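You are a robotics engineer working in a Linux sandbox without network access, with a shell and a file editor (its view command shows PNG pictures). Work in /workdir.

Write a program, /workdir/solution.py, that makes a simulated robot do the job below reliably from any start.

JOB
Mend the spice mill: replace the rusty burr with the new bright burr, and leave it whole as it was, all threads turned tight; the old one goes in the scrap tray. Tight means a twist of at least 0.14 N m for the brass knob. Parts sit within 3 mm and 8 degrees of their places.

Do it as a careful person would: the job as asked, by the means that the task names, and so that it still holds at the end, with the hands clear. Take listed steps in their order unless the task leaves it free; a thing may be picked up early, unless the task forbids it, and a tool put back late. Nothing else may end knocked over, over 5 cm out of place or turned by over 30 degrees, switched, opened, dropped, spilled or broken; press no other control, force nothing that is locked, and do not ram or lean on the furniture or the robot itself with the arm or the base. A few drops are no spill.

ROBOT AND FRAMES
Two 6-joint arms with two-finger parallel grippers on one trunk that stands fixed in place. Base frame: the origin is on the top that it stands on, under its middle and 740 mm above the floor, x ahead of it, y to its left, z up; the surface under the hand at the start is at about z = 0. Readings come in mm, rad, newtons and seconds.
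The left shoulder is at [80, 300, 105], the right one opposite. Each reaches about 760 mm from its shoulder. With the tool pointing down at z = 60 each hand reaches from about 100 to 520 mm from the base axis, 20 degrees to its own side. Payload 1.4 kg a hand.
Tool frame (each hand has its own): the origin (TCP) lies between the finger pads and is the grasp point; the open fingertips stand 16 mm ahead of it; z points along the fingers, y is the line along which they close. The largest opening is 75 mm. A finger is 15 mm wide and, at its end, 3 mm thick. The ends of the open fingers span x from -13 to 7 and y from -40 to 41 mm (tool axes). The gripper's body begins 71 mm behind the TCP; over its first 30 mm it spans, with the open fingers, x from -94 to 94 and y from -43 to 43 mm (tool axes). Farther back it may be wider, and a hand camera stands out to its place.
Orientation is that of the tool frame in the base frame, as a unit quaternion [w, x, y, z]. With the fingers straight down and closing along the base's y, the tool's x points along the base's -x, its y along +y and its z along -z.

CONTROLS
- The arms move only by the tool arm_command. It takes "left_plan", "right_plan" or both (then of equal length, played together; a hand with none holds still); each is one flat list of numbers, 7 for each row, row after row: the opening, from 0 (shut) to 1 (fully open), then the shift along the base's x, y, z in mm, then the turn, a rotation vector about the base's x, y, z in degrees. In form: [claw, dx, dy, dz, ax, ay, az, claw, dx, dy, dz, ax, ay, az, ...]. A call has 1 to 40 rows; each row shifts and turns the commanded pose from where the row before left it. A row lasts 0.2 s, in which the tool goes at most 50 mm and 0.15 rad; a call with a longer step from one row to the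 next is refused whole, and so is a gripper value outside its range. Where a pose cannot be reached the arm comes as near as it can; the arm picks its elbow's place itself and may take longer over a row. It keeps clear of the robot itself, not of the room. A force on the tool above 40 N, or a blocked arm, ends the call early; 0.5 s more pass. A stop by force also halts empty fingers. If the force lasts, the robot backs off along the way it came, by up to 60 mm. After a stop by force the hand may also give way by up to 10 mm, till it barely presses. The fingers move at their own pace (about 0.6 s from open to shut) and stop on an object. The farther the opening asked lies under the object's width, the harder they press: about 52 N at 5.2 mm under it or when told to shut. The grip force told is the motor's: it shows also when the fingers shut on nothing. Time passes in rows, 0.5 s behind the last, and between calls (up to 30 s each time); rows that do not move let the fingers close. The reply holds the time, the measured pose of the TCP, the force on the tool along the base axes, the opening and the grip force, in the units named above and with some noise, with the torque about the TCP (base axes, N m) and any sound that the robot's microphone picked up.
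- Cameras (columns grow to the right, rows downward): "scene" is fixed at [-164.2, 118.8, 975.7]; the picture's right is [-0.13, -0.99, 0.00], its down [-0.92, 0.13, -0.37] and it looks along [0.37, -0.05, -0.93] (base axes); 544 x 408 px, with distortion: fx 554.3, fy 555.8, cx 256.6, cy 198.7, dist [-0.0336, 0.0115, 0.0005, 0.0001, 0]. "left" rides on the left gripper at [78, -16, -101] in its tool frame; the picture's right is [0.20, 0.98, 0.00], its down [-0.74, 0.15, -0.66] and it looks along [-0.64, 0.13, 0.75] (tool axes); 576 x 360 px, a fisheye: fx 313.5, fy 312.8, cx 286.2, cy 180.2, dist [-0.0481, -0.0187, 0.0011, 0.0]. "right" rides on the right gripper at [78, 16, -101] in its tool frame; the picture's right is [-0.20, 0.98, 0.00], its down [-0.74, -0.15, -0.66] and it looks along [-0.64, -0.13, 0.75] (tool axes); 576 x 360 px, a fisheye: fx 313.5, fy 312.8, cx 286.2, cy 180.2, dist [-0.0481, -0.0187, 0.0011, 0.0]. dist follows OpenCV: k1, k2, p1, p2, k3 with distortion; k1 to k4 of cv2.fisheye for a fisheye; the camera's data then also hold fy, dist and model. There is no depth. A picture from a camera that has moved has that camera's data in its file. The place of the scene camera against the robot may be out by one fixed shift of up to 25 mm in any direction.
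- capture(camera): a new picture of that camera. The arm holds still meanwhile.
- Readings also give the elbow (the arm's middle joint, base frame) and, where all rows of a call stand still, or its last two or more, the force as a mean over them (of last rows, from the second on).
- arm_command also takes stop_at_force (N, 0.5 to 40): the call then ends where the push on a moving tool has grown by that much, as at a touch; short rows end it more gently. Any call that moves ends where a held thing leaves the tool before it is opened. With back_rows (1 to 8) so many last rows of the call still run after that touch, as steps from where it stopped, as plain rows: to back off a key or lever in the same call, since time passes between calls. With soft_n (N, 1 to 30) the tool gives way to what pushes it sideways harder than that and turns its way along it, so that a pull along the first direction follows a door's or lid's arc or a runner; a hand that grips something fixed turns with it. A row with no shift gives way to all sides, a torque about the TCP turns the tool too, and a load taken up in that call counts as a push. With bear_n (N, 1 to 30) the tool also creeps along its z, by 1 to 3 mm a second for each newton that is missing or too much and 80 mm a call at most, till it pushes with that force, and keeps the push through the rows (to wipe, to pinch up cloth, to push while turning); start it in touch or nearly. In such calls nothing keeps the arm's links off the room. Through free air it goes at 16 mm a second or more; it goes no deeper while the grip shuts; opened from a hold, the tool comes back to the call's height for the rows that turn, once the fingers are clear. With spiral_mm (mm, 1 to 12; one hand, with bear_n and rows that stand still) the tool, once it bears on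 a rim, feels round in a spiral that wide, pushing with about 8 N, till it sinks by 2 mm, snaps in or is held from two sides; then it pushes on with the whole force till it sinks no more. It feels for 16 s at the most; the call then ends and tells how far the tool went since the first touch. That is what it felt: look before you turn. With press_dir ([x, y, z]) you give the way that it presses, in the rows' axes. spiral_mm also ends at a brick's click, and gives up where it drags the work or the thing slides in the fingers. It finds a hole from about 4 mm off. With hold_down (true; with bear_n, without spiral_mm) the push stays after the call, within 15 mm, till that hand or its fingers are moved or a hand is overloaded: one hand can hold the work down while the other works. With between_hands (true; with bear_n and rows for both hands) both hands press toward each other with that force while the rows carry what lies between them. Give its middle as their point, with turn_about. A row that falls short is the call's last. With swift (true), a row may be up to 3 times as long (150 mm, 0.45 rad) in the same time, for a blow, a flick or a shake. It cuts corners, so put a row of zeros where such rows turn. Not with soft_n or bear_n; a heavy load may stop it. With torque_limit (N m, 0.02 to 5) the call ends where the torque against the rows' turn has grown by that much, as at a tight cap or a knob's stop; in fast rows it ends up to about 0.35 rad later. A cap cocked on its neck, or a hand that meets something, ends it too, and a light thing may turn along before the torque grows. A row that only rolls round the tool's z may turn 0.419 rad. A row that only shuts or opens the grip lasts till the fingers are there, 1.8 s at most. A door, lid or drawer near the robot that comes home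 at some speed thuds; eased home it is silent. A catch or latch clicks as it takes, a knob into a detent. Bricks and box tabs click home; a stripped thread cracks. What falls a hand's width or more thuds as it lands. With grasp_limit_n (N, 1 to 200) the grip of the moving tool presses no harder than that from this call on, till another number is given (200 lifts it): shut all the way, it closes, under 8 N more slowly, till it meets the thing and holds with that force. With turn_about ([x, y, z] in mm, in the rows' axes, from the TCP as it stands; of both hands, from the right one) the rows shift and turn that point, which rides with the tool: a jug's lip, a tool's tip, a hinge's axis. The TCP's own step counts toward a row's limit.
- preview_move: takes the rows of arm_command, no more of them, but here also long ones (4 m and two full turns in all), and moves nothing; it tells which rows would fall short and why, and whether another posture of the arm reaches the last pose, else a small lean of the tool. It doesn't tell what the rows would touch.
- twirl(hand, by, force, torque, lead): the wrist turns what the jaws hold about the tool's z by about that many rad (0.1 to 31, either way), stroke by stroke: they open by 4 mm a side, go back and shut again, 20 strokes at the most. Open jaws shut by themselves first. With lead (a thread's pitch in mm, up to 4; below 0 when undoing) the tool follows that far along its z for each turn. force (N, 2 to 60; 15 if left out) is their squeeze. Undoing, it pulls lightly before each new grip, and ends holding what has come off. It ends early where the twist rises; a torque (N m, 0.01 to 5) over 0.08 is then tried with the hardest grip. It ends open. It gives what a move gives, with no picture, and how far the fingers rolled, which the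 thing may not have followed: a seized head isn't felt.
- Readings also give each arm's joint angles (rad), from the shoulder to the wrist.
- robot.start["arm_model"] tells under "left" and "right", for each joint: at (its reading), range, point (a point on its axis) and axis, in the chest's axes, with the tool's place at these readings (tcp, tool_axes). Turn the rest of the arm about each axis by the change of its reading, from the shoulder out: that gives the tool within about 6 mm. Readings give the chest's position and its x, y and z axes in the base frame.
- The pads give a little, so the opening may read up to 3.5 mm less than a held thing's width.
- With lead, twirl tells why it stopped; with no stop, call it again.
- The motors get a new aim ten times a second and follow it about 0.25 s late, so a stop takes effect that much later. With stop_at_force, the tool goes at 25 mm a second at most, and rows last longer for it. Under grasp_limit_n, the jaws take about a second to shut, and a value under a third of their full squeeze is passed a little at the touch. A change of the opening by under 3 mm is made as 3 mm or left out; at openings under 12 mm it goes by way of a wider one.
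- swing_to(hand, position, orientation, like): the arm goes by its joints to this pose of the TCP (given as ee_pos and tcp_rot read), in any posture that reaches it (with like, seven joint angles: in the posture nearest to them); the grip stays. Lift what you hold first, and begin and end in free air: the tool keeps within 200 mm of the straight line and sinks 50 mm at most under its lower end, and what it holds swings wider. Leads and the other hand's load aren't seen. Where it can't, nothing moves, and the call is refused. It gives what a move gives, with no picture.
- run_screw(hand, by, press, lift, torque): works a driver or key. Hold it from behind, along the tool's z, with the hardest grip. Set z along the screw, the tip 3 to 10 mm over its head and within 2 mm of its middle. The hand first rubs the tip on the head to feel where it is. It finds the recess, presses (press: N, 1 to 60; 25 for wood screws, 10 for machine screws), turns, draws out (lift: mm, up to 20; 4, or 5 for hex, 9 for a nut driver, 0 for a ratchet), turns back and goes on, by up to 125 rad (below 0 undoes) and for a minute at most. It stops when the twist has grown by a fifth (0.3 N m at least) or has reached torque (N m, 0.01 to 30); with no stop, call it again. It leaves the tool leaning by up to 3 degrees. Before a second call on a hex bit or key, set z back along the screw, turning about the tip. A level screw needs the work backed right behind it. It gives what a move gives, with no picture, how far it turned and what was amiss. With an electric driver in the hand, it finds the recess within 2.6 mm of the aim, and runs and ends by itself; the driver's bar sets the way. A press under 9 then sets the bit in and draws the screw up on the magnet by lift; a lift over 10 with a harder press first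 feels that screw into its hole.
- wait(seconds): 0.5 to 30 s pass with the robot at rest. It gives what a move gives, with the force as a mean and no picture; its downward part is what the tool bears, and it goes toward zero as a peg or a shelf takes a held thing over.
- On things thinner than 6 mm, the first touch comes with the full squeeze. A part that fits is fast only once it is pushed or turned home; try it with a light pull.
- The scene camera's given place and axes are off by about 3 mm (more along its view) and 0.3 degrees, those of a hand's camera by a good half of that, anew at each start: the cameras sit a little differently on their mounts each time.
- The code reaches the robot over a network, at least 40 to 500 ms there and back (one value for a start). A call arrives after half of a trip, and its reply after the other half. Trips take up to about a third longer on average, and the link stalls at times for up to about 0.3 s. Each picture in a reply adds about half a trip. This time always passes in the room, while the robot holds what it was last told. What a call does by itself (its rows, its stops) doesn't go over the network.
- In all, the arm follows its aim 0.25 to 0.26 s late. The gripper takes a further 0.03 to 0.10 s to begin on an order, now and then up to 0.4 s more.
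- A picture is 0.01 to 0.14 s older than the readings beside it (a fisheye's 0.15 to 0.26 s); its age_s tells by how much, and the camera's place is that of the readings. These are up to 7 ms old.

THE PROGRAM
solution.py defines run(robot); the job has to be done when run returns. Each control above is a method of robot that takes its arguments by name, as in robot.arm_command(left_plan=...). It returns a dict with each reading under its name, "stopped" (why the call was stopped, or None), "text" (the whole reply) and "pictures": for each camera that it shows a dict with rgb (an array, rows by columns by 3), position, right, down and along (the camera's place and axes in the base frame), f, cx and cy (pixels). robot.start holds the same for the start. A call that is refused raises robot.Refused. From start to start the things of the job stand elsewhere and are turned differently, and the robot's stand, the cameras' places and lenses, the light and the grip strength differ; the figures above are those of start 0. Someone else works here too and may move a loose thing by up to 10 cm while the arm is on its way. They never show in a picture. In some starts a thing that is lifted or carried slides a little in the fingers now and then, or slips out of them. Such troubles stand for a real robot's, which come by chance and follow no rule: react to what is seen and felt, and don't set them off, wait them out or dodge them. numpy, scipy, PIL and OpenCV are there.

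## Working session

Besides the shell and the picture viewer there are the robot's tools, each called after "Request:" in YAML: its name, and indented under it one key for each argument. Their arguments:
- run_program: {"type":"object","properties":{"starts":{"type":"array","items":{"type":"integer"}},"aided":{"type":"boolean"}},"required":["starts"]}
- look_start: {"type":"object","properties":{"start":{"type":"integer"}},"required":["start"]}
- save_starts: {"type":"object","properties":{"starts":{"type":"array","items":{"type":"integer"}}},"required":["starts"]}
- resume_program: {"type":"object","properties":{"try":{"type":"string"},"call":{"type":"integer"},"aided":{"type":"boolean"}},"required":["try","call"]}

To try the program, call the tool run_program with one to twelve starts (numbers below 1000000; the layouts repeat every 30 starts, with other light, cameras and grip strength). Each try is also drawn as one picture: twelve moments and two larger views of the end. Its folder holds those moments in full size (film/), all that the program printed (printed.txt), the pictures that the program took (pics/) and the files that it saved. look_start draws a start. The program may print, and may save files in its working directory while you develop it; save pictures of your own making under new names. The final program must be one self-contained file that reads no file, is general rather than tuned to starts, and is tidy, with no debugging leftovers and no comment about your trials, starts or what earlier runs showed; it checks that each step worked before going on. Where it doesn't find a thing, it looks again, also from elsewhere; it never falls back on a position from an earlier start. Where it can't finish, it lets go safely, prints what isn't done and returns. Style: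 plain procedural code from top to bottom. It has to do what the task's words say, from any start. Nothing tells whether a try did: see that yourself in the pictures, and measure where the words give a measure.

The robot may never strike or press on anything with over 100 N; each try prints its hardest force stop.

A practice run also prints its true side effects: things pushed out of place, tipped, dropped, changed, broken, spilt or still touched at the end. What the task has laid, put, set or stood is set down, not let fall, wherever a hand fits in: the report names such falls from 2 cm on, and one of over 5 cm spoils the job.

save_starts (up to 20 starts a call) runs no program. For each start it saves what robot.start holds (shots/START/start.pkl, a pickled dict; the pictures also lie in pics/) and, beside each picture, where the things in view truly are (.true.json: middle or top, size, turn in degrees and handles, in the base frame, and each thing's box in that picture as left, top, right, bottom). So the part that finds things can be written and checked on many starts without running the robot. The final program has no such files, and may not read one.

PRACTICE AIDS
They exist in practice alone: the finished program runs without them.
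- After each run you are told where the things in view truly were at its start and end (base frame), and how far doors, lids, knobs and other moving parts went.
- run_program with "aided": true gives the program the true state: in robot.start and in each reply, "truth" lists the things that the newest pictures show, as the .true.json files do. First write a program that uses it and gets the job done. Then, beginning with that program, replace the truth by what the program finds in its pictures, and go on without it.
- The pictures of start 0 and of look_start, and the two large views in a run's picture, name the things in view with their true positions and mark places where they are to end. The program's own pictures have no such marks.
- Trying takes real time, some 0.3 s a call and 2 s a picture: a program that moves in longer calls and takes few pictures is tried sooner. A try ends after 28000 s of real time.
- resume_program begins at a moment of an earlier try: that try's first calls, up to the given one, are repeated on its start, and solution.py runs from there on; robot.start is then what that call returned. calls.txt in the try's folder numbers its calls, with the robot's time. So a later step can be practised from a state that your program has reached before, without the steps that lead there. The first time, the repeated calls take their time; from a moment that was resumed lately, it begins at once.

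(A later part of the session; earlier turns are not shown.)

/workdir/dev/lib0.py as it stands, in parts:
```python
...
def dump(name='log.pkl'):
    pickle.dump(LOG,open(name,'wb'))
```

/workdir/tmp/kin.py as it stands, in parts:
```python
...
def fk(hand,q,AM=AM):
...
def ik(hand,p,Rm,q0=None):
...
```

View /workdir/tmp/m.png

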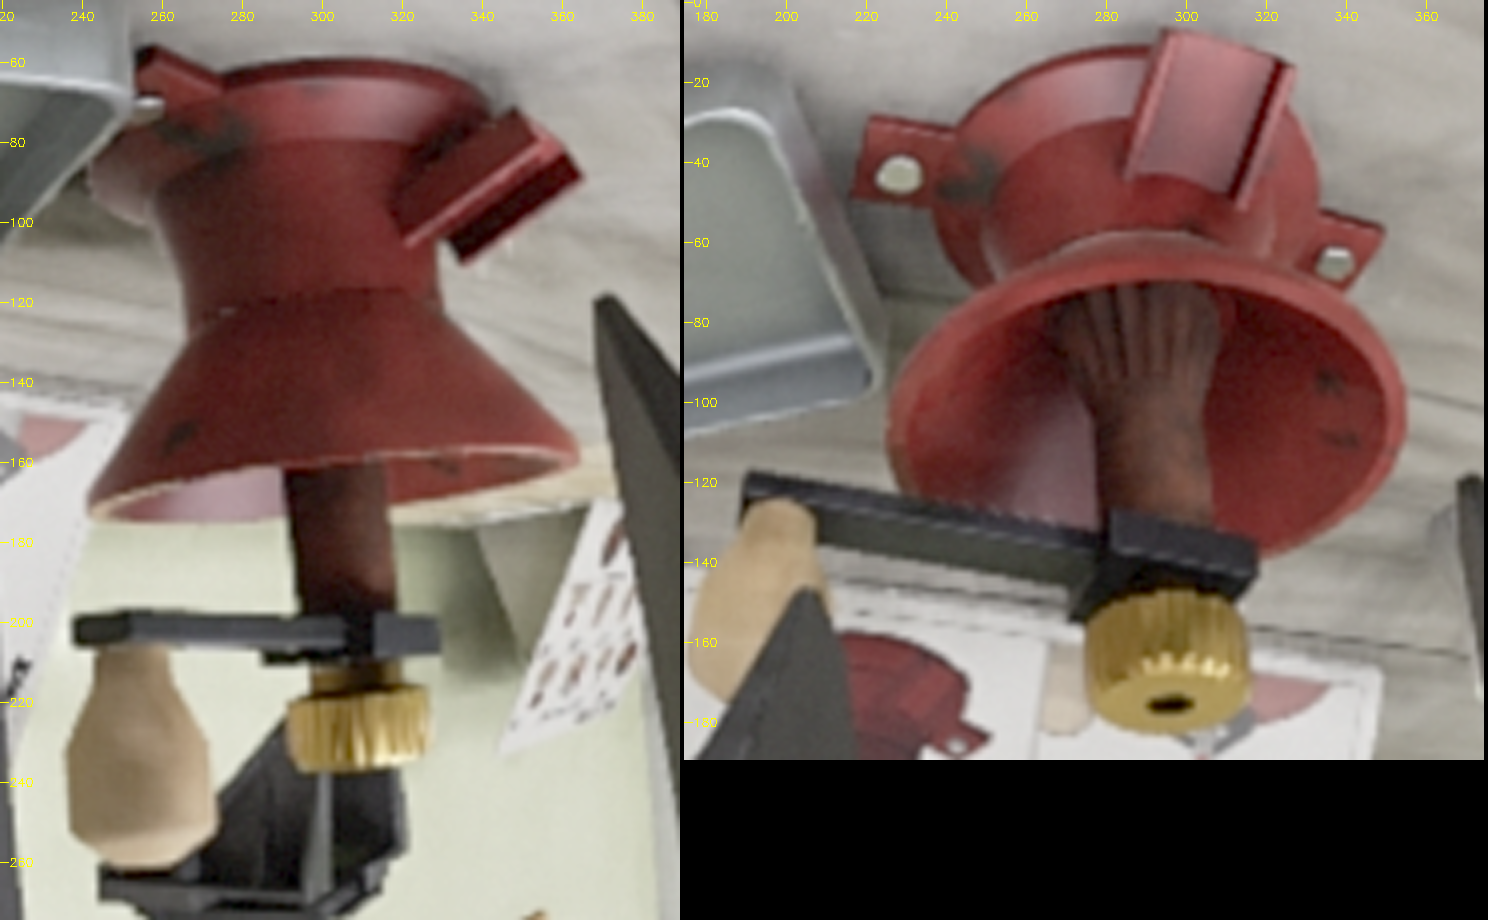

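```bash
cd /workdir && cat > dev/vis0.py <<'E'
import numpy as np, cv2, pickle
from scipy.spatial.transform import Rotation as Rot
from scipy.ndimage import map_coordinates
def frame(R=np.eye(3),p=(0,0,0)):
    T=np.eye(4); T[:3,:3]=R; T[:3,3]=p; return T
def inv(T): return frame(T[:3,:3].T,-T[:3,:3].T@T[:3,3])
def apply(T,X): return np.asarray(X)@T[:3,:3].T+T[:3,3]
def rot(v): return Rot.from_rotvec(v).as_matrix()
def cam_frame(pic):
    R=np.array([pic['right'],pic['down'],pic['along']]).T
    u,_,vt=np.linalg.svd(R); return frame(u@vt,pic['position'])
def tool_frame(r,h):
    w,x,y,z=r[h+'_tcp_rot']; return frame(Rot.from_quat([x,y,z,w]).as_matrix(),r[h+'_ee_pos'])
def project(pic,X):
    X=np.asarray(X,float); k=pic['dist']; r=np.hypot(X[...,0],X[...,1])+1e-9
    if pic['model']=='fisheye':
        t=np.arctan2(r,X[...,2]); t2=t*t
        s=t*(1+t2*(k[0]+t2*(k[1]+t2*(k[2]+t2*k[3]))))/r
        x,y=X[...,0]*s,X[...,1]*s
    else:
        a,b=X[...,0]/X[...,2],X[...,1]/X[...,2]; r2=a*a+b*b
        s=1+r2*(k[0]+r2*(k[1]+r2*k[4]))
        x=a*s+2*k[2]*a*b+k[3]*(r2+2*a*a); y=b*s+k[2]*(r2+2*b*b)+2*k[3]*a*b
    return np.stack([pic['f']*x+pic['cx'],pic['fy']*y+pic['cy']],-1)
def rays(pic,uv):
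    uv=np.asarray(uv,float).reshape(-1,1,2); K=np.array([[pic['f'],0,pic['cx']],[0,pic['fy'],pic['cy']],[0,0,1]])
    n=(cv2.fisheye.undistortPoints if pic['model']=='fisheye' else cv2.undistortPoints)(uv,K,np.array(pic['dist'],float)).reshape(-1,2)
    d=np.c_[n,np.ones(len(n))]; return d/np.linalg.norm(d,axis=1)[:,None]
def lathe(*prof,n=48,at=(0,0)):
    a=np.arange(n)*2*np.pi/n
    return np.vstack([np.c_[at[0]+r*np.cos(a),at[1]+r*np.sin(a),np.full(n,z)] for r,z in prof])
def box(x0,x1,y0,y1,z0,z1):
    return np.array([[x,y,z] for x in (x0,x1) for y in (y0,y1) for z in (z0,z1)],float)
def hulls(pieces,T):
    out=[]
    for V in pieces:
        C=apply(T,V); n=C[:,:2]/np.maximum(C[:,2:],1)
        idx=cv2.convexHull((n*300).astype(np.float32),returnPoints=False).ravel()
        out.append((idx,n[idx]*300))
    return out
def depth_in(poly,pts):
    e=np.roll(poly,-1,0)-poly; L=np.linalg.norm(e,axis=1); ok=L>1e-6
    nrm=np.c_[-e[ok,1],e[ok,0]]/L[ok,None]
    return (pts@nrm.T-(poly[ok]*nrm).sum(1)).min(1)
def outline(pieces,T,use=None,step=2.5,margin=1.5):
    """samples on the union silhouette: (piece,i,j,t)"""
    H=hulls(pieces,T); out=[]
    for k,(idx,poly) in enumerate(H):
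        if use is not None and k not in use: continue
        nxt=np.roll(poly,-1,0); L=np.linalg.norm(nxt-poly,axis=1); c=np.r_[0,np.cumsum(L)]
        s=np.arange(step/2,c[-1],step); e=np.searchsorted(c,s)-1; t=(s-c[e])/L[e]
        pts=poly[e]+(nxt[e]-poly[e])*t[:,None]; ok=np.ones(len(s),bool)
        for m,(_,q) in enumerate(H):
            if m!=k: ok&=depth_in(q,pts)<-margin
        out.append((k,idx[e][ok],np.roll(idx,-1)[e][ok],t[ok]))
    return out
def points(pieces,ol):
    A=np.vstack([pieces[k][i] for k,i,j,t in ol]); B=np.vstack([pieces[k][j] for k,i,j,t in ol]); t=np.concatenate([o[3] for o in ol])
    d=B-A; return A+d*t[:,None], d/np.linalg.norm(d,axis=1)[:,None]
def normals(pic,T,X,D):
    uv=project(pic,apply(T,X)); t=project(pic,apply(T,X+D*.1))-uv; t/=np.linalg.norm(t,axis=1)[:,None]+1e-12
    return uv,np.c_[t[:,1],-t[:,0]]
def sample(img,P):
    return cv2.remap(img,P[...,0].astype(np.float32),P[...,1].astype(np.float32),cv2.INTER_LINEAR,borderMode=cv2.BORDER_REPLICATE)
def redness(rgb):
    c=rgb.astype(np.float32)+8; return np.clip((np.log(c[...,0]/c[...,1])-.3)/.35,0,1)*np.clip((.6-np.log(c[...,1]/c[...,2]))/.25,0,1)
def goldness(rgb):
    c=rgb.astype(np.float32)+8; return np.clip((np.log(c[...,1]/c[...,2])-.4)/.3,0,1)
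def search(feat,uv,n,reach):
    s=np.arange(-reach-3,reach+3.01,.5); v=sample(feat,uv[:,None]+n[:,None]*s[None,:,None])
    k=np.r_[np.ones(6),0,-np.ones(6)]/6
    g=np.stack([v[:,i:i+13]@k for i in range(len(s)-12)],1); s=s[6:-6]
    b=np.argmax(g*np.exp(-.5*(s/reach)**2*.5),1); return s[b],g[np.arange(len(b)),b]
def refine(rgb,uv,n):
    s=np.arange(-3.5,3.51,.25); v=sample(rgb,uv[:,None]+n[:,None]*s[None,:,None])
    d=v[:,2:8].mean(1)-v[:,-8:-2].mean(1); c=np.linalg.norm(d,axis=1)+1e-6
    p=np.einsum('nsk,nk->ns',v,d/c[:,None]); g=np.maximum(p[:,:-4]-p[:,4:],0); s=s[2:-2]
    g=np.maximum(g-.4*g.max(1,keepdims=True),0)*(np.abs(s-s[np.argmax(g*np.exp(-s*s/8),1)][:,None])<1.6)
    return (g*s).sum(1)/(g.sum(1)+1e-9),c
E
cat > tmp/ba0.py <<'E'
import sys; sys.path.insert(0,'dev')
from vis0 import *
P0=dict(rb=40,zb=4,r1=30,z1=12,r2=26,z2=44,rh=45,zh=78,zt=80,ey=57,ew=9,ez=5,sw=11,sx0=25,sz0=26,sx1=52,sz1=14,sh=10,rk=15,zk0=120,rk1=13.5,zk1=132.5)
def model(P):
    p=type('o',(),P)
    d=np.array([p.sx1-p.sx0,p.sz1-p.sz0]); d/=np.linalg.norm(d); u=np.array([-d[1],d[0]])*p.sh
    sp=np.array([[-(x+k*u[0]),y,z+k*u[1]] for x,z in ((p.sx0,p.sz0),(p.sx1,p.sz1)) for k in (0,1) for y in (-p.sw,p.sw)])
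    red=[lathe((p.rb,0),(p.rb,p.zb),(p.r1,p.z1)),lathe((p.r1,p.z1),(p.r2,p.z2)),lathe((p.r2,p.z2),(p.rh,p.zh),(p.rh,p.zt)),box(-p.ew,p.ew,-p.ey,p.ey,0,p.ez),sp]
    knob=[lathe((p.rk,p.zk0),(p.rk,p.zk1),(p.rk1,134))]
    crank=[box(-14,14,-14,14,102,113),box(-9,9,-82,0,99,111),lathe((8,106),(12,124),(12,140),(8,147),at=(0,-70)),lathe((12,75),(12,120))]
    return red+knob+crank
def load(run):
    st,L=pickle.load(open(run+'/log.pkl','rb'))
    m=[t for t in st['truth'] if t['name']=='brass knob'][0]['centre']
    out=[]
    for h,r in L:
        pic=r['pictures'][h]; out.append(dict(h=h,pic=pic,r=r,M=frame(p=(m[0],m[1],0)),run=run))
    for h in ('left','right'):
        mx=np.median([o['pic']['rgb'].max(2) for o in out if o['h']==h],0)
        mx2=np.percentile([o['pic']['rgb'].max(2) for o in out if o['h']==h],75,axis=0)
        mask=cv2.morphologyEx((mx2<85).astype(np.uint8),cv2.MORPH_OPEN,np.ones((3,3))); mask=cv2.dilate(cv2.morphologyEx(mask,cv2.MORPH_CLOSE,np.ones((25,25))),np.ones((9,9)))
        for o in out:
            if o['h']==h: o['mask']=mask
    for o in out: o['T0']=inv(cam_frame(o['pic']))@o['M']; o['T']=o['T0'].copy(); o['rgb']=o['pic']['rgb'].astype(np.float32); o['red']=redness(o['rgb']); o['gold']=goldness(o['rgb'])
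    return out
def measure(o,pieces,reach,fine):
    pic,T=o['pic'],o['T']
    ol=outline(pieces,T,use=range(5))+[(5,)+x[1:] for x in outline(pieces[5:6],T)]
    X,D=points(pieces,ol); uv,n=normals(pic,T,X,D); lab=np.concatenate([[k]*len(t) for k,i,j,t in ol])
    s1,g1=search(o['red'],uv,n,reach); s2,g2=search(o['gold'],uv,n,reach)
    s=np.where(lab==5,s2,s1); g=np.where(lab==5,g2,g1); tg=uv+n*s[:,None]
    if fine: ds,c=refine(o['rgb'],tg,n); tg=tg+n*ds[:,None]
    ok=(g>.4)&(uv[:,0]>4)&(uv[:,0]<571)&(uv[:,1]>4)&(uv[:,1]<355)&(sample(o['mask'],tg[None])[0]==0)
    return ol,tg,n,ok
def move(T,x): return T@frame(rot(x[3:]*.01),x[:3]+np.array([0,0,80])-rot(x[3:]*.01)@[0,0,80])
def res(o,T,X,tg,n): return ((project(o['pic'],apply(T,X))-tg)*n).sum(1)
def fit(o,pieces,reaches):
    for reach in reaches:
        ol,tg,n,ok=measure(o,pieces,reach,reach<5); X,_=points(pieces,ol); X,tg,n=X[ok],tg[ok],n[ok]
        for it in range(4):
            r=res(o,o['T'],X,tg,n); J=np.stack([(res(o,move(o['T'],np.eye(6)[k]*.01),X,tg,n)-r)/.01 for k in range(6)],1)
            w=1/(1+(r/(reach*.25))**2); x=-np.linalg.solve(J.T@(J*w[:,None])+np.eye(6)*reach*.2,J.T@(w*r)); o['T']=move(o['T'],x)
    o['rms']=np.median(abs(r)); o['n']=len(r)
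def draw(o,pieces,sc=3):
    ol,tg,n,ok=measure(o,pieces,3,True); X,D=points(pieces,ol); uv=project(o['pic'],apply(o['T'],X))
    c=np.clip(uv.mean(0).astype(int),[90,90],[486,270])-90
    im=cv2.resize((255*(o['pic']['rgb'][c[1]:c[1]+180,c[0]:c[0]+180,::-1]/255)**.7).astype(np.uint8),None,fx=sc,fy=sc,interpolation=cv2.INTER_CUBIC)
    for p,k in zip(uv,ok): cv2.circle(im,tuple(((p-c+.5)*sc).astype(int)),1,(0,255,0) if k else (255,0,0),-1)
    return im
def bundle(D,P,keys,reach):
    pieces=model(P); Hs=np.zeros((len(keys),)*2); gs=np.zeros(len(keys)); keep=[]
    alt=[model({**P,k:P[k]+.01}) for k in keys]
    for o in D:
        ol,tg,n,ok=measure(o,pieces,reach,True); tg,n=tg[ok],n[ok]; X=points(pieces,ol)[0][ok]
        r=res(o,o['T'],X,tg,n); J=np.stack([(res(o,move(o['T'],np.eye(6)[k]*.01),X,tg,n)-r)/.01 for k in range(6)],1)
        K=np.stack([(res(o,o['T'],points(a,ol)[0][ok],tg,n)-r)/.01 for a in alt],1)
        w=1/(1+(r/(reach*.25))**2); A=np.linalg.inv(J.T@(J*w[:,None])+np.eye(6)*.01); B=J.T@(K*w[:,None]); b=J.T@(w*r)
        Hs+=K.T@(K*w[:,None])-B.T@A@B; gs+=K.T@(w*r)-B.T@A@b; keep.append((A,B,b))
    x=-np.linalg.solve(Hs+np.eye(len(keys))*.5,gs)
    for o,(A,B,b) in zip(D,keep): o['T']=move(o['T'],-A@(b+B@x))
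    return {**P,**{k:P[k]+v for k,v in zip(keys,x)}}
if __name__=='__main__':
    D=sum([load(f'runs/006_start{s}') for s in (4,20,16)],[])
    P=dict(P0); pieces=model(P)
    for o in D: fit(o,pieces,[25,20,15,10,8,6,4])
    keys=[k for k in P if k not in ('sx0','rk1')]
    for it,reach in enumerate([6]*6+[4]*8+[2.5]*10):
        P=bundle(D,P,keys,reach)
    print({k:round(float(v),2) for k,v in P.items()}); pieces=model(P)
    for o in D: fit(o,pieces,[3,2,2])
    print(np.round([o['rms'] for o in D],2))
    pickle.dump((P,[o['T'] for o in D]),open('tmp/ba0.pkl','wb'))
    ims=[draw(D[i],pieces) for i in (1,6,32,65,68,16)]
    cv2.imwrite('tmp/m.png',np.vstack([np.hstack(ims[:3]),np.hstack(ims[3:])]))
E
time python3 tmp/ba0.py
```

```text
Traceback (most recent call last):
  File "/workdir/tmp/ba0.py", line 64, in <module>
    P=dict(P0); pieces=model(P)
                       ~~~~~^^^
  File "/workdir/tmp/ba0.py", line 6, in model
    d=np.array([p.sx1-p.sx0,p.sz1-p.sz0]); d/=np.linalg.norm(d); u=np.array([-d[1],d[0]])*p.sh
                                           ^^^^^^^^^^^^^^^^^^^^
numpy._core._exceptions._UFuncOutputCastingError: Cannot cast ufunc 'divide' output from dtype('float64') to dtype('int64') with casting rule 'same_kind'

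real	0m2.848s
user	0m1.800s
sys	0m0.625s
```

View /workdir/tmp/m.png

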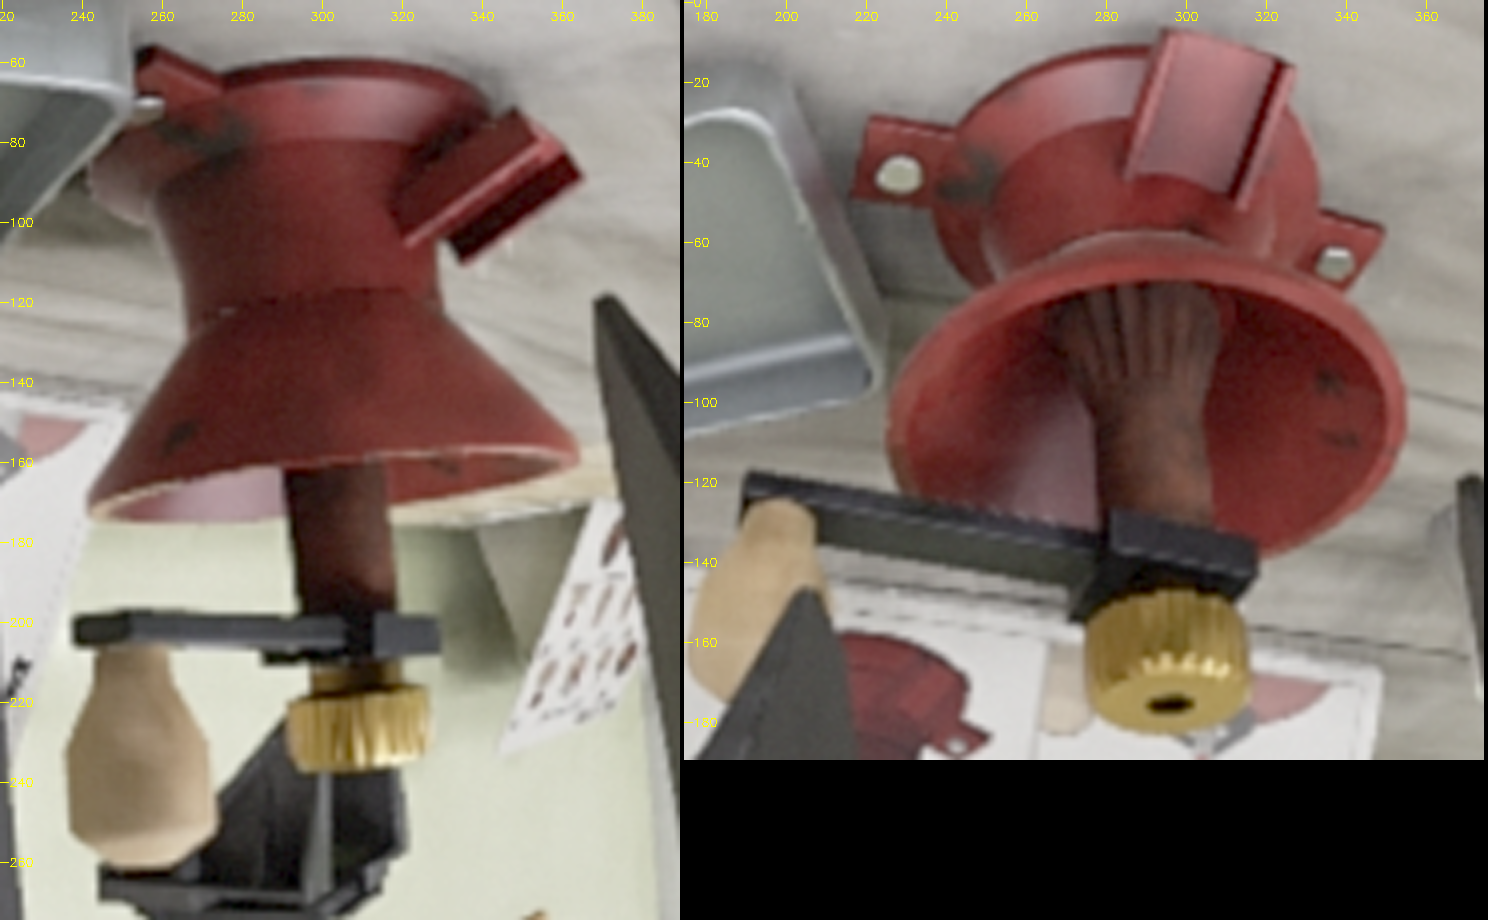

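```bash
cd /workdir && sed -i 's/d=np.array(\[p.sx1-p.sx0,p.sz1-p.sz0\]);/d=np.array([p.sx1-p.sx0,p.sz1-p.sz0],float);/' tmp/ba0.py && time python3 tmp/ba0.py
```

```text
{'rb': 45.93, 'zb': 4.37, 'r1': 28.14, 'z1': 11.87, 'r2': 27.45, 'z2': 42.5, 'rh': 51.95, 'zh': 74.71, 'zt': 77.97, 'ey': 63.79, 'ew': 11.88, 'ez': 4.19, 'sw': 12.19, 'sx0': 25.0, 'sz0': 24.43, 'sx1': 57.35, 'sz1': 11.15, 'sh': 9.89, 'rk': 14.82, 'zk0': 120.21, 'rk1': 13.5, 'zk1': 130.91}
[0.2  0.18 0.16 0.14 0.16 0.18 0.17 0.16 0.21 0.16 0.13 0.12 0.16 0.13
 0.15 0.13 0.18 0.18 0.18 0.22 0.19 0.17 0.09 0.14 0.16 0.15 0.19 0.17
 0.17 0.16 0.17 0.2  0.16 0.18 0.13 0.14 0.17 0.15 0.16 0.27 0.16 0.2
 0.17 0.23 0.18 0.15 0.09 0.12 0.2  0.17 0.22 0.16 0.17 0.17 0.21 0.17
 0.21 0.15 0.12 0.15 0.17 0.14 0.14 0.11 0.15 0.18 0.13 0.25 0.19 0.17
 0.11 0.14]
real	0m18.149s
user	0m17.046s
sys	0m0.515s
```

View /workdir/tmp/m.png

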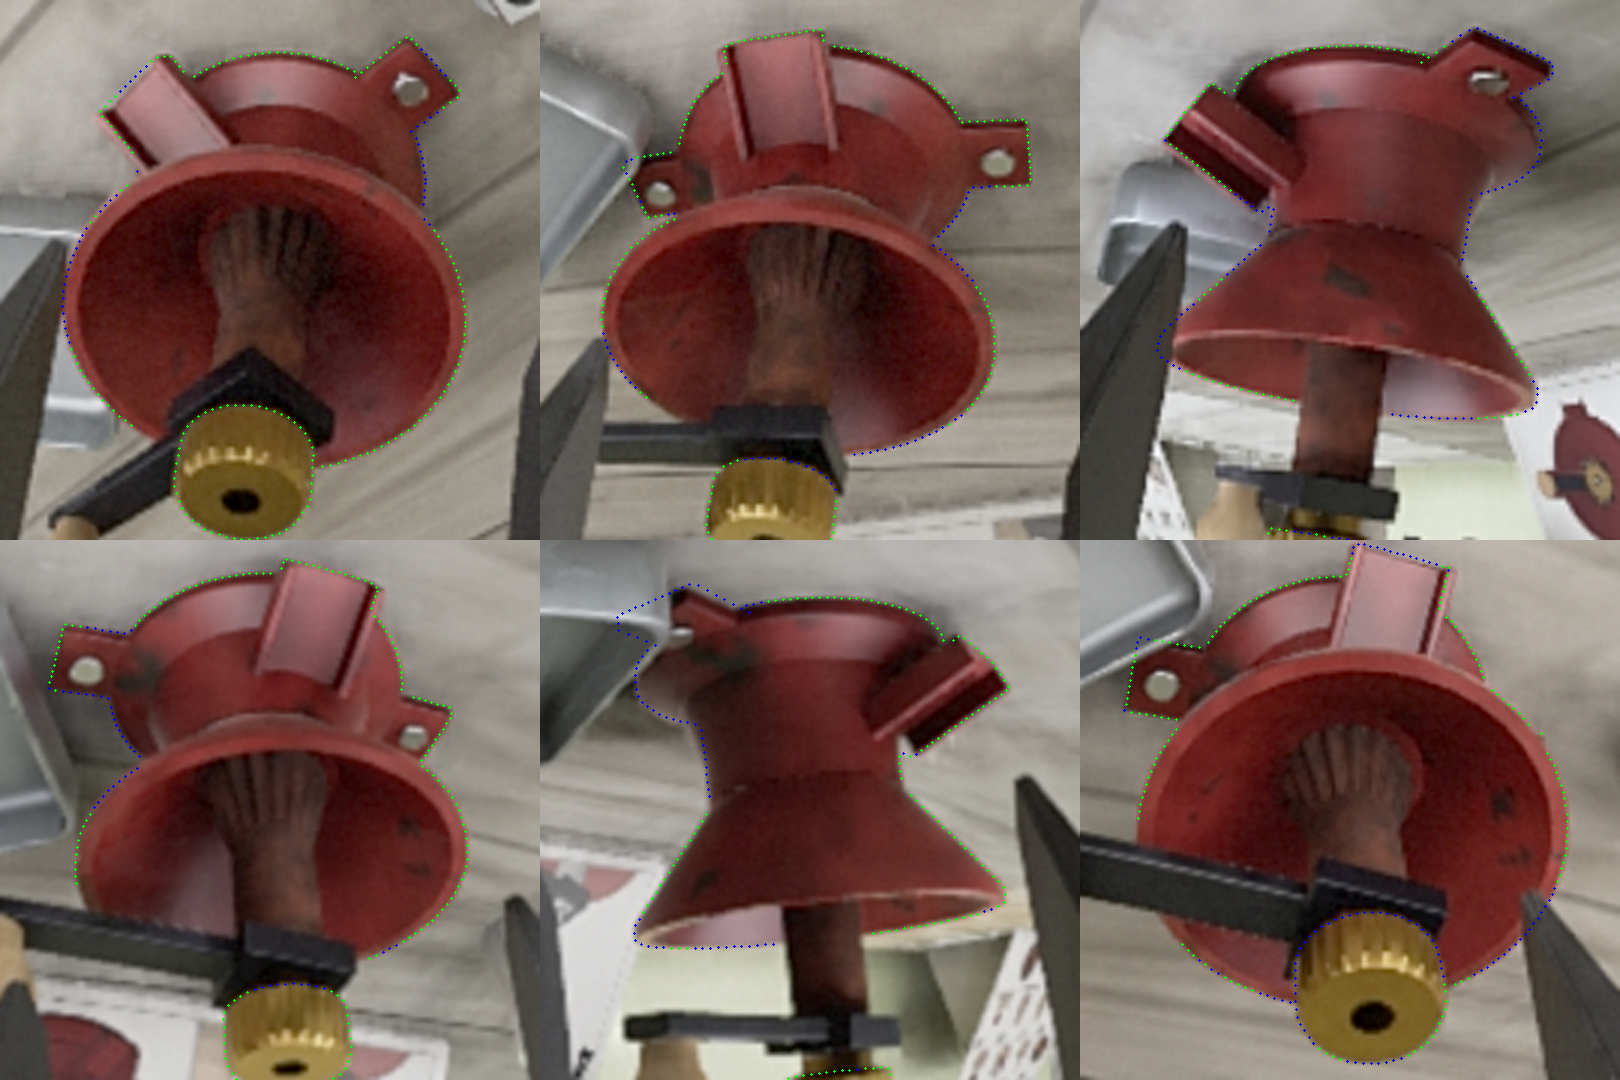

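```bash
cd /workdir && cat > tmp/err0.py <<'E'
import sys; sys.path.insert(0,'tmp')
from ba0 import *
D=sum([load(f'runs/006_start{s}') for s in (4,20,16)],[])
P,Ts=pickle.load(open('tmp/ba0.pkl','rb'))
for i,(o,T) in enumerate(zip(D,Ts)):
    h=o['h']; C=o['M']@inv(T); Cr=cam_frame(o['pic']); Tr=tool_frame(o['r'],h); Tt=C@inv(Cr)@Tr
    E=inv(Tr)@Tt
    if i%12==0: print(o['run'],h)
    if i<48: print(np.round(Tr[:3,3]),'base dp',np.round(Tt[:3,3]-Tr[:3,3],1),'tool dp',np.round(E[:3,3],1),'tool dR',np.round(Rot.from_matrix(E[:3,:3]).as_rotvec(degrees=True),1))
    elif i%3==0: print('tool dp',np.round(E[:3,3],1),'tool dR',np.round(Rot.from_matrix(E[:3,:3]).as_rotvec(degrees=True),1))
E
python3 tmp/err0.py
```

```text
Traceback (most recent call last):
  File "/workdir/tmp/err0.py", line 6, in <module>
    h=o['h']; C=o['M']@inv(T); Cr=cam_frame(o['pic']); Tr=tool_frame(o['r'],h); Tt=C@inv(Cr)@Tr
                                                          ~~~~~~~~~~^^^^^^^^^^
  File "/workdir/dev/vis0.py", line 13, in tool_frame
    w,x,y,z=r[h+'_tcp_rot']; return frame(Rot.from_quat([x,y,z,w]).as_matrix(),r[h+'_ee_pos'])
            ~^^^^^^^^^^^^^^
KeyError: 'left_tcp_rot'
```

```bash
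cd /workdir && cat > tmp/err0.py <<'E'
import sys; sys.path.insert(0,'tmp')
from ba0 import *
D=sum([load(f'runs/006_start{s}') for s in (4,20,16)],[])
P,Ts=pickle.load(open('tmp/ba0.pkl','rb'))
print(D[0]['r'].keys())
for i,(o,T) in enumerate(zip(D,Ts)):
    h=o['h']
    if i%12==0:
        st,_=pickle.load(open(o['run']+'/log.pkl','rb')); mount=inv(tool_frame(st,h))@cam_frame(st['pictures'][h]); print(o['run'],h,np.round(mount[:3,3],1),np.round(mount[:3,2],3),o['pic']['f'],o['pic']['cx'],o['pic']['cy'])
    C=o['M']@inv(T); Cr=cam_frame(o['pic']); Tr=Cr@inv(mount); Tt=C@inv(Cr)@Tr
    E=inv(Tr)@Tt
    if i<24 or i%2==0: print(np.round(Tr[:3,3]).astype(int),'dp',np.round(Tt[:3,3]-Tr[:3,3],1),'tool dp',np.round(E[:3,3],1),'dR',np.round(Rot.from_matrix(E[:3,:3]).as_rotvec(degrees=True),1))
E
python3 tmp/err0.py
```

```text
dict_keys(['stopped', 'text', 'taken', 'truth', 'pictures'])
runs/006_start4 left [  78.2  -16.4 -100.7] [-0.642  0.135  0.755] 313.5 286.2 180.2
[174 123 167] dp [-4.2  3.7  1.9] tool dp [ 4.9 -1.6 -2.8] dR [ 1.2  0.7 -1.8]
[201  81 167] dp [-2.4  3.   2. ] tool dp [ 3.6 -0.4 -2.4] dR [ 1.1  0.4 -1.9]
[223  48 172] dp [-2.3  3.1  2.4] tool dp [ 3.6 -0.3 -2.8] dR [ 1.   0.3 -2.2]
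[198  46 178] dp [-2.   2.5  2.2] tool dp [ 2.4  1.5 -2.6] dR [ 0.3  1.6 -1.4]
[237  65 177] dp [-4.6  3.8  1.4] tool dp [ 3.4 -4.7 -2.1] dR [ 1.   0.2 -2.7]
[238 111 169] dp [-5.3  6.7  2. ] tool dp [ 5.2 -5.4 -4.5] dR [ 1.1  0.2 -2.4]
[162  62 167] dp [-3.7  4.2 -0.9] tool dp [ 4.9  2.4 -1.3] dR [ 0.   1.6 -0.7]
[174 124 131] dp [-5.8  6.2 -1.2] tool dp [ 7.9 -1.4 -3.1] dR [ 0.5  0.9 -1.9]
[170 133 113] dp [-5.7  9.3 -2.5] tool dp [10.2  0.4 -4.4] dR [ 1.5  1.5 -0.7]
[170 128 187] dp [-3.8  3.3  1.2] tool dp [ 4.  -1.4 -3. ] dR [ 0.9  0.3 -1.6]
[224  47 219] dp [-1.6  2.5  2. ] tool dp [ 2.4  0.  -2.6] dR [1.5 0.6 1. ]
[188 101 192] dp [-3.6  2.1  2.7] tool dp [ 3.5 -1.9 -3. ] dR [ 1.1  0.7 -1.9]
runs/006_start4 right [ 78.7  15.6 -99.9] [-0.644 -0.132  0.754] 313.5 286.2 180.2
[182 -69 168] dp [  3.4 -14.4   1. ] tool dp [10.9 -9.6 -3.1] dR [0.3 2.9 2.5]
[206 -24 171] dp [  4.8 -13.1   2.4] tool dp [  9.1 -10.2  -3.5] dR [0.4 2.5 2.7]
[224  11 173] dp [  5.1 -12.7   1.5] tool dp [  8.8 -10.4  -2.6] dR [0.4 3.  3.1]
[238  -9 175] dp [  3.1 -14.5   1.7] tool dp [14.4 -1.5 -3.9] dR [-1.5  3.   3.3]
[202  17 174] dp [  4.4 -12.7   0.3] tool dp [  1.9 -13.3  -0.7] dR [2.3 2.2 2.2]
[162  -5 170] dp [  4.1 -14.6  -3. ] tool dp [  4.1 -14.8   1.6] dR [2.8 2.4 1.4]
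[241 -52 169] dp [  1.3 -13.7  -1. ] tool dp [12.9  0.2 -4.8] dR [-1.3  2.6  4. ]
[182 -67 131] dp [  6.3 -17.1  -5.2] tool dp [ 13.3 -13.4  -1.6] dR [-1.   3.1  0.7]
[173 -84  90] dp [  1.1 -15.7 -11.7] tool dp [17.7 -8.1 -0.9] dR [0.7 3.  2.2]
[172 -87 167] dp [  4.6 -13.8  -4. ] tool dp [ 10.7 -10.5  -1.7] dR [0.2 2.5 2.1]
[220   3 199] dp [  3.  -14.5  -1.7] tool dp [11.3 -9.4 -2.5] dR [0.6 2.4 3. ]
[184 -60 171] dp [  3.5 -14.1   0.8] tool dp [10.5 -9.6 -2.9] dR [0.4 3.  2.7]
runs/006_start20 left [  77.9  -15.7 -101.3] [-0.644  0.131  0.754] 313.5 286.2 180.2
[144  84 169] dp [ 1.8  1.4 -4.9] tool dp [1.5 2.2 4.6] dR [-1.7  0.7 -1.7]
[177   0 171] dp [ 1.8  0.4 -4.8] tool dp [0.2 1.8 4.8] dR [-1.9  0.8 -2.2]
[195  14 175] dp [-0.6  0.8 -4.7] tool dp [ 1.4 -0.8  4.5] dR [-1.2  1.8 -1.9]
[119  27 167] dp [ 3.3  0.9 -5.1] tool dp [0.1 2.7 5.6] dR [-1.9 -0.3 -1.3]
[139  97 102] dp [ 2.   2.8 -7. ] tool dp [5.9 2.9 4.1] dR [-1.5  0.5 -0.8]
[176   5 209] dp [ 0.   0.3 -5.3] tool dp [1.8 0.1 5. ] dR [-1.9  0.9 -0.8]
runs/006_start20 right [  77.9   15.5 -100.3] [-0.643 -0.134  0.754] 313.5 286.2 180.2
[ 138 -124  166] dp [ 3.7  2.1 -1.1] tool dp [-3.2 -2.6  1.7] dR [ 2.   0.2 -3.5]
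[174 -41 171] dp [ 4.2  3.2 -1.6] tool dp [-4.5 -2.6  2. ] dR [ 1.9  0.3 -3.5]
[153 -37 178] dp [ 3.6  1.6 -2.2] tool dp [-3.4 -0.5  2.8] dR [ 2.  -1.1 -3.5]
[ 198 -102  165] dp [ 3.2  1.7 -1. ] tool dp [-0.6 -3.4  1.4] dR [ 1.   1.4 -3.9]
[ 136 -128  119] dp [ 8.  -1.3 -1.2] tool dp [-1.  -7.8  2.1] dR [ 0.7  0.  -4.9]
[173 -45 219] dp [ 4.5  0.2 -2. ] tool dp [-1.6 -4.1  2.3] dR [ 0.7 -1.  -4.5]
runs/006_start16 left [  77.9  -16.2 -101.4] [-0.643  0.133  0.754] 313.5 286.2 180.2
[175 123 166] dp [ 7.   9.5 -1.2] tool dp [ 4.3 11.1  0.4] dR [-0.5  1.6  2.9]
[224  48 172] dp [ 5.5  7.2 -1.5] tool dp [3.2 8.6 1.1] dR [-0.6  1.8  1.4]
[238  66 177] dp [ 3.3  4.8 -1.3] tool dp [5.  3.1 0.5] dR [0.2 2.1 0.9]
[161  61 167] dp [ 7.   9.7 -3. ] tool dp [-1.3 11.6  3.7] dR [-2.   1.2  2.4]
[170 131 114] dp [ 5.7 10.8 -6.9] tool dp [ 8.8 10.7  2. ] dR [-0.2  1.6  3. ]
[226  47 220] dp [ 4.8  6.8 -1.7] tool dp [3.3 7.7 1. ] dR [-1.2  1.8  0.1]
runs/006_start16 right [  77.    16.4 -100.4] [-0.644 -0.133  0.754] 313.5 286.2 180.2
[183 -70 169] dp [-0.6 -1.5  2.7] tool dp [ 1.1 -0.1 -2.9] dR [ 0.4 -0.8 -2.3]
[225  11 173] dp [ 0.1 -0.1  3. ] tool dp [-0.3 -0.1 -3. ] dR [ 0.6 -0.6 -1.7]
[201  15 175] dp [-2.   0.3  2.3] tool dp [ 1.2  1.2 -2.5] dR [ 0.1 -0.9 -2. ]
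[245 -52 168] dp [ 0.3 -1.6  2.6] tool dp [ 0.4 -0.2 -3. ] dR [ 1.1 -0.1 -2.3]
[174 -85  90] dp [ 2.2 -6.2 -0.2] tool dp [ 3.3 -4.9 -3. ] dR [-0.6 -1.1 -3.7]
[221   1 200] dp [-3.4 -0.4  3.3] tool dp [ 0.6  2.8 -3.8] dR [ 1.8 -0.7  0.8]
```

```bash
cd /workdir && cat > tmp/err1.py <<'E'
import sys; sys.path.insert(0,'tmp')
from ba0 import *
from kin import fk, ik
from scipy.optimize import least_squares
D=sum([load(f'runs/006_start{s}') for s in (4,20,16)],[])
P,Ts=pickle.load(open('tmp/ba0.pkl','rb'))
idx=[0,1,3,4,5,6]
np.set_printoptions(suppress=True,linewidth=200)
for g in range(6):
    os_=D[g*12:g*12+12]; h=os_[0]['h']
    st,_=pickle.load(open(os_[0]['run']+'/log.pkl','rb')); mount=inv(tool_frame(st,h))@cam_frame(st['pictures'][h])
    Trs=[cam_frame(o['pic'])@inv(mount) for o in os_]
    qs=[]
    for T in Trs:
        q,e=ik(h,T[:3,3],T[:3,:3],[1,0,0,1.6,1.3,1.56,0]); qs.append(q)
    def f(x,raw=False):
        out=[]
        for o,q,T,Tr in zip(os_,qs,Ts[g*12:],Trs):
            q2=q.copy(); q2[idx]+=np.radians(x[:6]); p,R,_=fk(h,q2); p0,R0,_=fk(h,q)
            C=frame(R,p)@inv(frame(R0,p0))@Tr@frame(p=x[6:9])@mount
            Tp=inv(C)@o['M']; E=inv(T)@Tp
            out.append(np.r_[apply(E,[0,0,100])-[0,0,100],Rot.from_matrix(E[:3,:3]).as_rotvec(degrees=True)])
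        out=np.array(out)
        if raw: return out
        return np.r_[(out*[2,2,2,3,3,1]).ravel(),x[:6]/2,x[6:9]/2]
    s=least_squares(f,np.zeros(9)); print(os_[0]['run'],h,np.round(s.x,2),'rms',np.round(f(s.x,1).std(0),2))
    if g<2: print(np.round(f(s.x,1),1))
E
python3 tmp/err1.py
```

```text
runs/006_start4 left [ -0.94  -0.57   2.8   -1.46  -1.21   0.89  -1.28  -1.39 -11.32] rms [0.76 0.71 0.88 0.31 0.24 0.95]
[[-0.3  0.6  0.7 -0.1  0.1 -0.1]
 [ 1.  -0.1  0.1 -0.3 -0.2  0.1]
 [ 0.6 -0.  -0.1 -0.3 -0.3  0.3]
 [-0.5  0.5 -0.4  0.2  0.2 -0.3]
 [-0.6 -0.5 -0.7  0.3 -0.1  0.9]
 [-0.9  0.7  0.4  0.6  0.3  0.3]
 [ 0.2 -0.5 -1.1  0.3  0.2 -0.8]
 [ 1.1  0.6  0.2  0.1 -0.   0.3]
 [-1.2  1.2 -1.2  0.5  0.5 -1.3]
 [ 1.1 -1.2  2.2 -0.4 -0.2 -0.2]
 [-0.  -1.1 -0.4 -0.2 -0.2 -2.9]
 [-0.7  0.4  0.5 -0.1 -0.   0.1]]
runs/006_start4 right [-1.74  0.03  1.41  1.4  -0.03  1.45 -0.84 -1.3  -5.75] rms [0.77 0.82 1.58 0.36 0.24 0.73]
[[ 0.5 -0.7  1.  -0.1 -0.1  0.6]
 [ 1.3  0.6  1.9  0.1 -0.4  0.5]
 [ 0.5  0.4  0.5 -0.3 -0.2  0.1]
 [-0.6 -1.4  0.8 -0.8 -0.   0.1]
 [-0.3  0.7  0.3 -0.4 -0.3  0.7]
 [-1.1 -0.5 -1.6 -0.7  0.2  0.7]
 [ 0.5  0.6  0.5 -0.7  0.1 -0. ]
 [-0.3  0.6 -1.3 -0.   0.5  2.9]
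 [-0.4  0.7 -4.1 -0.1  0.1  0.7]
 [ 1.6  1.8  1.4  0.4 -0.1  1.1]
 [-0.4  0.6  0.8  0.3 -0.3  0.1]
 [ 0.6 -0.6  0.6 -0.2 -0.1  0.5]]
runs/006_start20 left [ 0.49  0.03  1.4  -0.65  1.69  1.73 -1.66  0.94 -0.99] rms [0.57 0.21 0.66 0.2  0.17 0.4 ]
runs/006_start20 right [ 0.1  -0.16  0.91 -0.9   1.5  -3.31 -2.23  3.2  -1.76] rms [0.65 1.76 2.05 0.6  0.49 1.06]
runs/006_start16 left [-0.7  -0.08  1.5   0.29  0.69 -2.01 -3.16  1.55 -3.45] rms [0.5  0.44 0.83 0.19 0.17 0.75]
runs/006_start16 right [ 0.51 -0.61  1.17 -1.36  0.46 -2.06  1.46 -0.15 -5.14] rms [0.43 0.39 0.67 0.29 0.19 1.09]
```

```bash
cd /workdir && cat > tmp/mount.py <<'E'
import sys,os; sys.path.insert(0,'dev')
from vis0 import *
ims=[];ims2=[]
for s in sorted(int(s) for s in os.listdir('shots'))[:39]:
    st=pickle.load(open(f'shots/{s}/start.pkl','rb')); out=[]
    for h in ('left','right'):
        pic=st['pictures'][h]; m=inv(tool_frame(st,h))@cam_frame(pic)
        g=pic['rgb'].max(2).astype(np.float32); tips=[]
        for (x,y) in ([(205,116),(371,144)] if h=='left' else [(205,148),(375,119)]):
            w=g[y-14:y+14,x-12:x+12]; th=(np.percentile(w,5)+np.median(w[:4]))/2; d=cv2.morphologyEx((w<th).astype(np.uint8),cv2.MORPH_OPEN,np.ones((2,2)))
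            n,l=cv2.connectedComponents(d); k=np.bincount(l[-1][l[-1]>0]).argmax() if (l[-1]>0).any() else 0
            ys,xs=np.nonzero(l==k); tips+= [round(x-12+xs[ys<=ys.min()+2].mean(),1),int(y-14+ys.min())]
        out.append(f"{np.round(m[:3,3],1)} {[float(t) for t in tips]} f={pic['f']},{pic['cx']},{pic['cy']}")
    if s<14: print(s,' | '.join(out))
E
python3 tmp/mount.py
```

```text
0 [  78.7  -16.3 -100.8] [198.2, 116.0, 370.3, 145.0] f=313.5,286.2,180.2 | [  76.8   15.6 -100.6] [205.2, 146.0, 375.3, 120.0] f=313.5,286.2,180.2
1 [  77.9  -16.2 -101.3] [201.8, 114.0, 373.3, 144.0] f=313.5,286.2,180.2 | [  76.9   16.  -100.4] [202.4, 149.0, 370.8, 120.0] f=313.5,286.2,180.2
2 [  77.8  -15.6 -101. ] [197.7, 124.0, 368.9, 154.0] f=313.5,286.2,180.2 | [  77.6   15.5 -100.4] [204.4, 147.0, 374.3, 118.0] f=313.5,286.2,180.2
3 [  77.8  -16.1 -101. ] [201.0, 122.0, 370.4, 151.0] f=313.5,286.2,180.2 | [  77.2   15.6 -100.6] [204.5, 145.0, 374.5, 115.0] f=313.5,286.2,180.2
4 [  78.2  -16.4 -100.7] [206.6, 116.0, 371.9, 145.0] f=313.5,286.2,180.2 | [ 78.7  15.6 -99.9] [206.4, 146.0, 372.3, 118.0] f=313.5,286.2,180.2
5 [  77.7  -16.3 -101. ] [197.7, 121.0, 374.2, 152.0] f=313.5,286.2,180.2 | [  77.4   16.7 -100.2] [201.2, 153.0, 373.5, 123.0] f=313.5,286.2,180.2
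6 [  78.   -16.1 -100.8] [193.5, 116.0, 370.9, 151.0] f=313.5,286.2,180.2 | [  76.8   15.7 -100.2] [202.5, 147.0, 375.1, 117.0] f=313.5,286.2,180.2
7 [  77.8  -16.  -101.3] [198.8, 121.0, 365.4, 145.0] f=313.5,286.2,180.2 | [  78.1   15.4 -100.5] [201.5, 145.0, 373.3, 114.0] f=313.5,286.2,180.2
8 [  77.3  -16.1 -101.2] [200.5, 120.0, 373.3, 150.0] f=313.5,286.2,180.2 | [  78.2   16.6 -100.6] [202.4, 152.0, 374.2, 123.0] f=313.5,286.2,180.2
9 [  77.9  -16.  -101.4] [201.6, 121.0, 371.7, 150.0] f=313.5,286.2,180.2 | [  76.9   15.3 -100.3] [197.9, 147.0, 372.1, 116.0] f=313.5,286.2,180.2
10 [  77.8  -15.7 -101.1] [200.2, 122.0, 367.6, 150.0] f=313.5,286.2,180.2 | [  77.6   14.8 -100. ] [202.9, 150.0, 371.6, 120.0] f=313.5,286.2,180.2
11 [  77.8  -16.  -101.1] [196.1, 114.0, 368.6, 144.0] f=313.5,286.2,180.2 | [  76.8   16.5 -100.3] [203.2, 153.0, 384.0, 105.0] f=313.5,286.2,180.2
12 [  77.7  -15.9 -101.3] [201.4, 120.0, 373.4, 150.0] f=313.5,286.2,180.2 | [  77.7   15.4 -100.5] [204.0, 150.0, 372.7, 121.0] f=313.5,286.2,180.2
13 [  77.8  -15.9 -101.1] [199.8, 119.0, 363.1, 144.0] f=313.5,286.2,180.2 | [  76.8   15.5 -100.7] [200.8, 147.0, 372.3, 117.0] f=313.5,286.2,180.2
```

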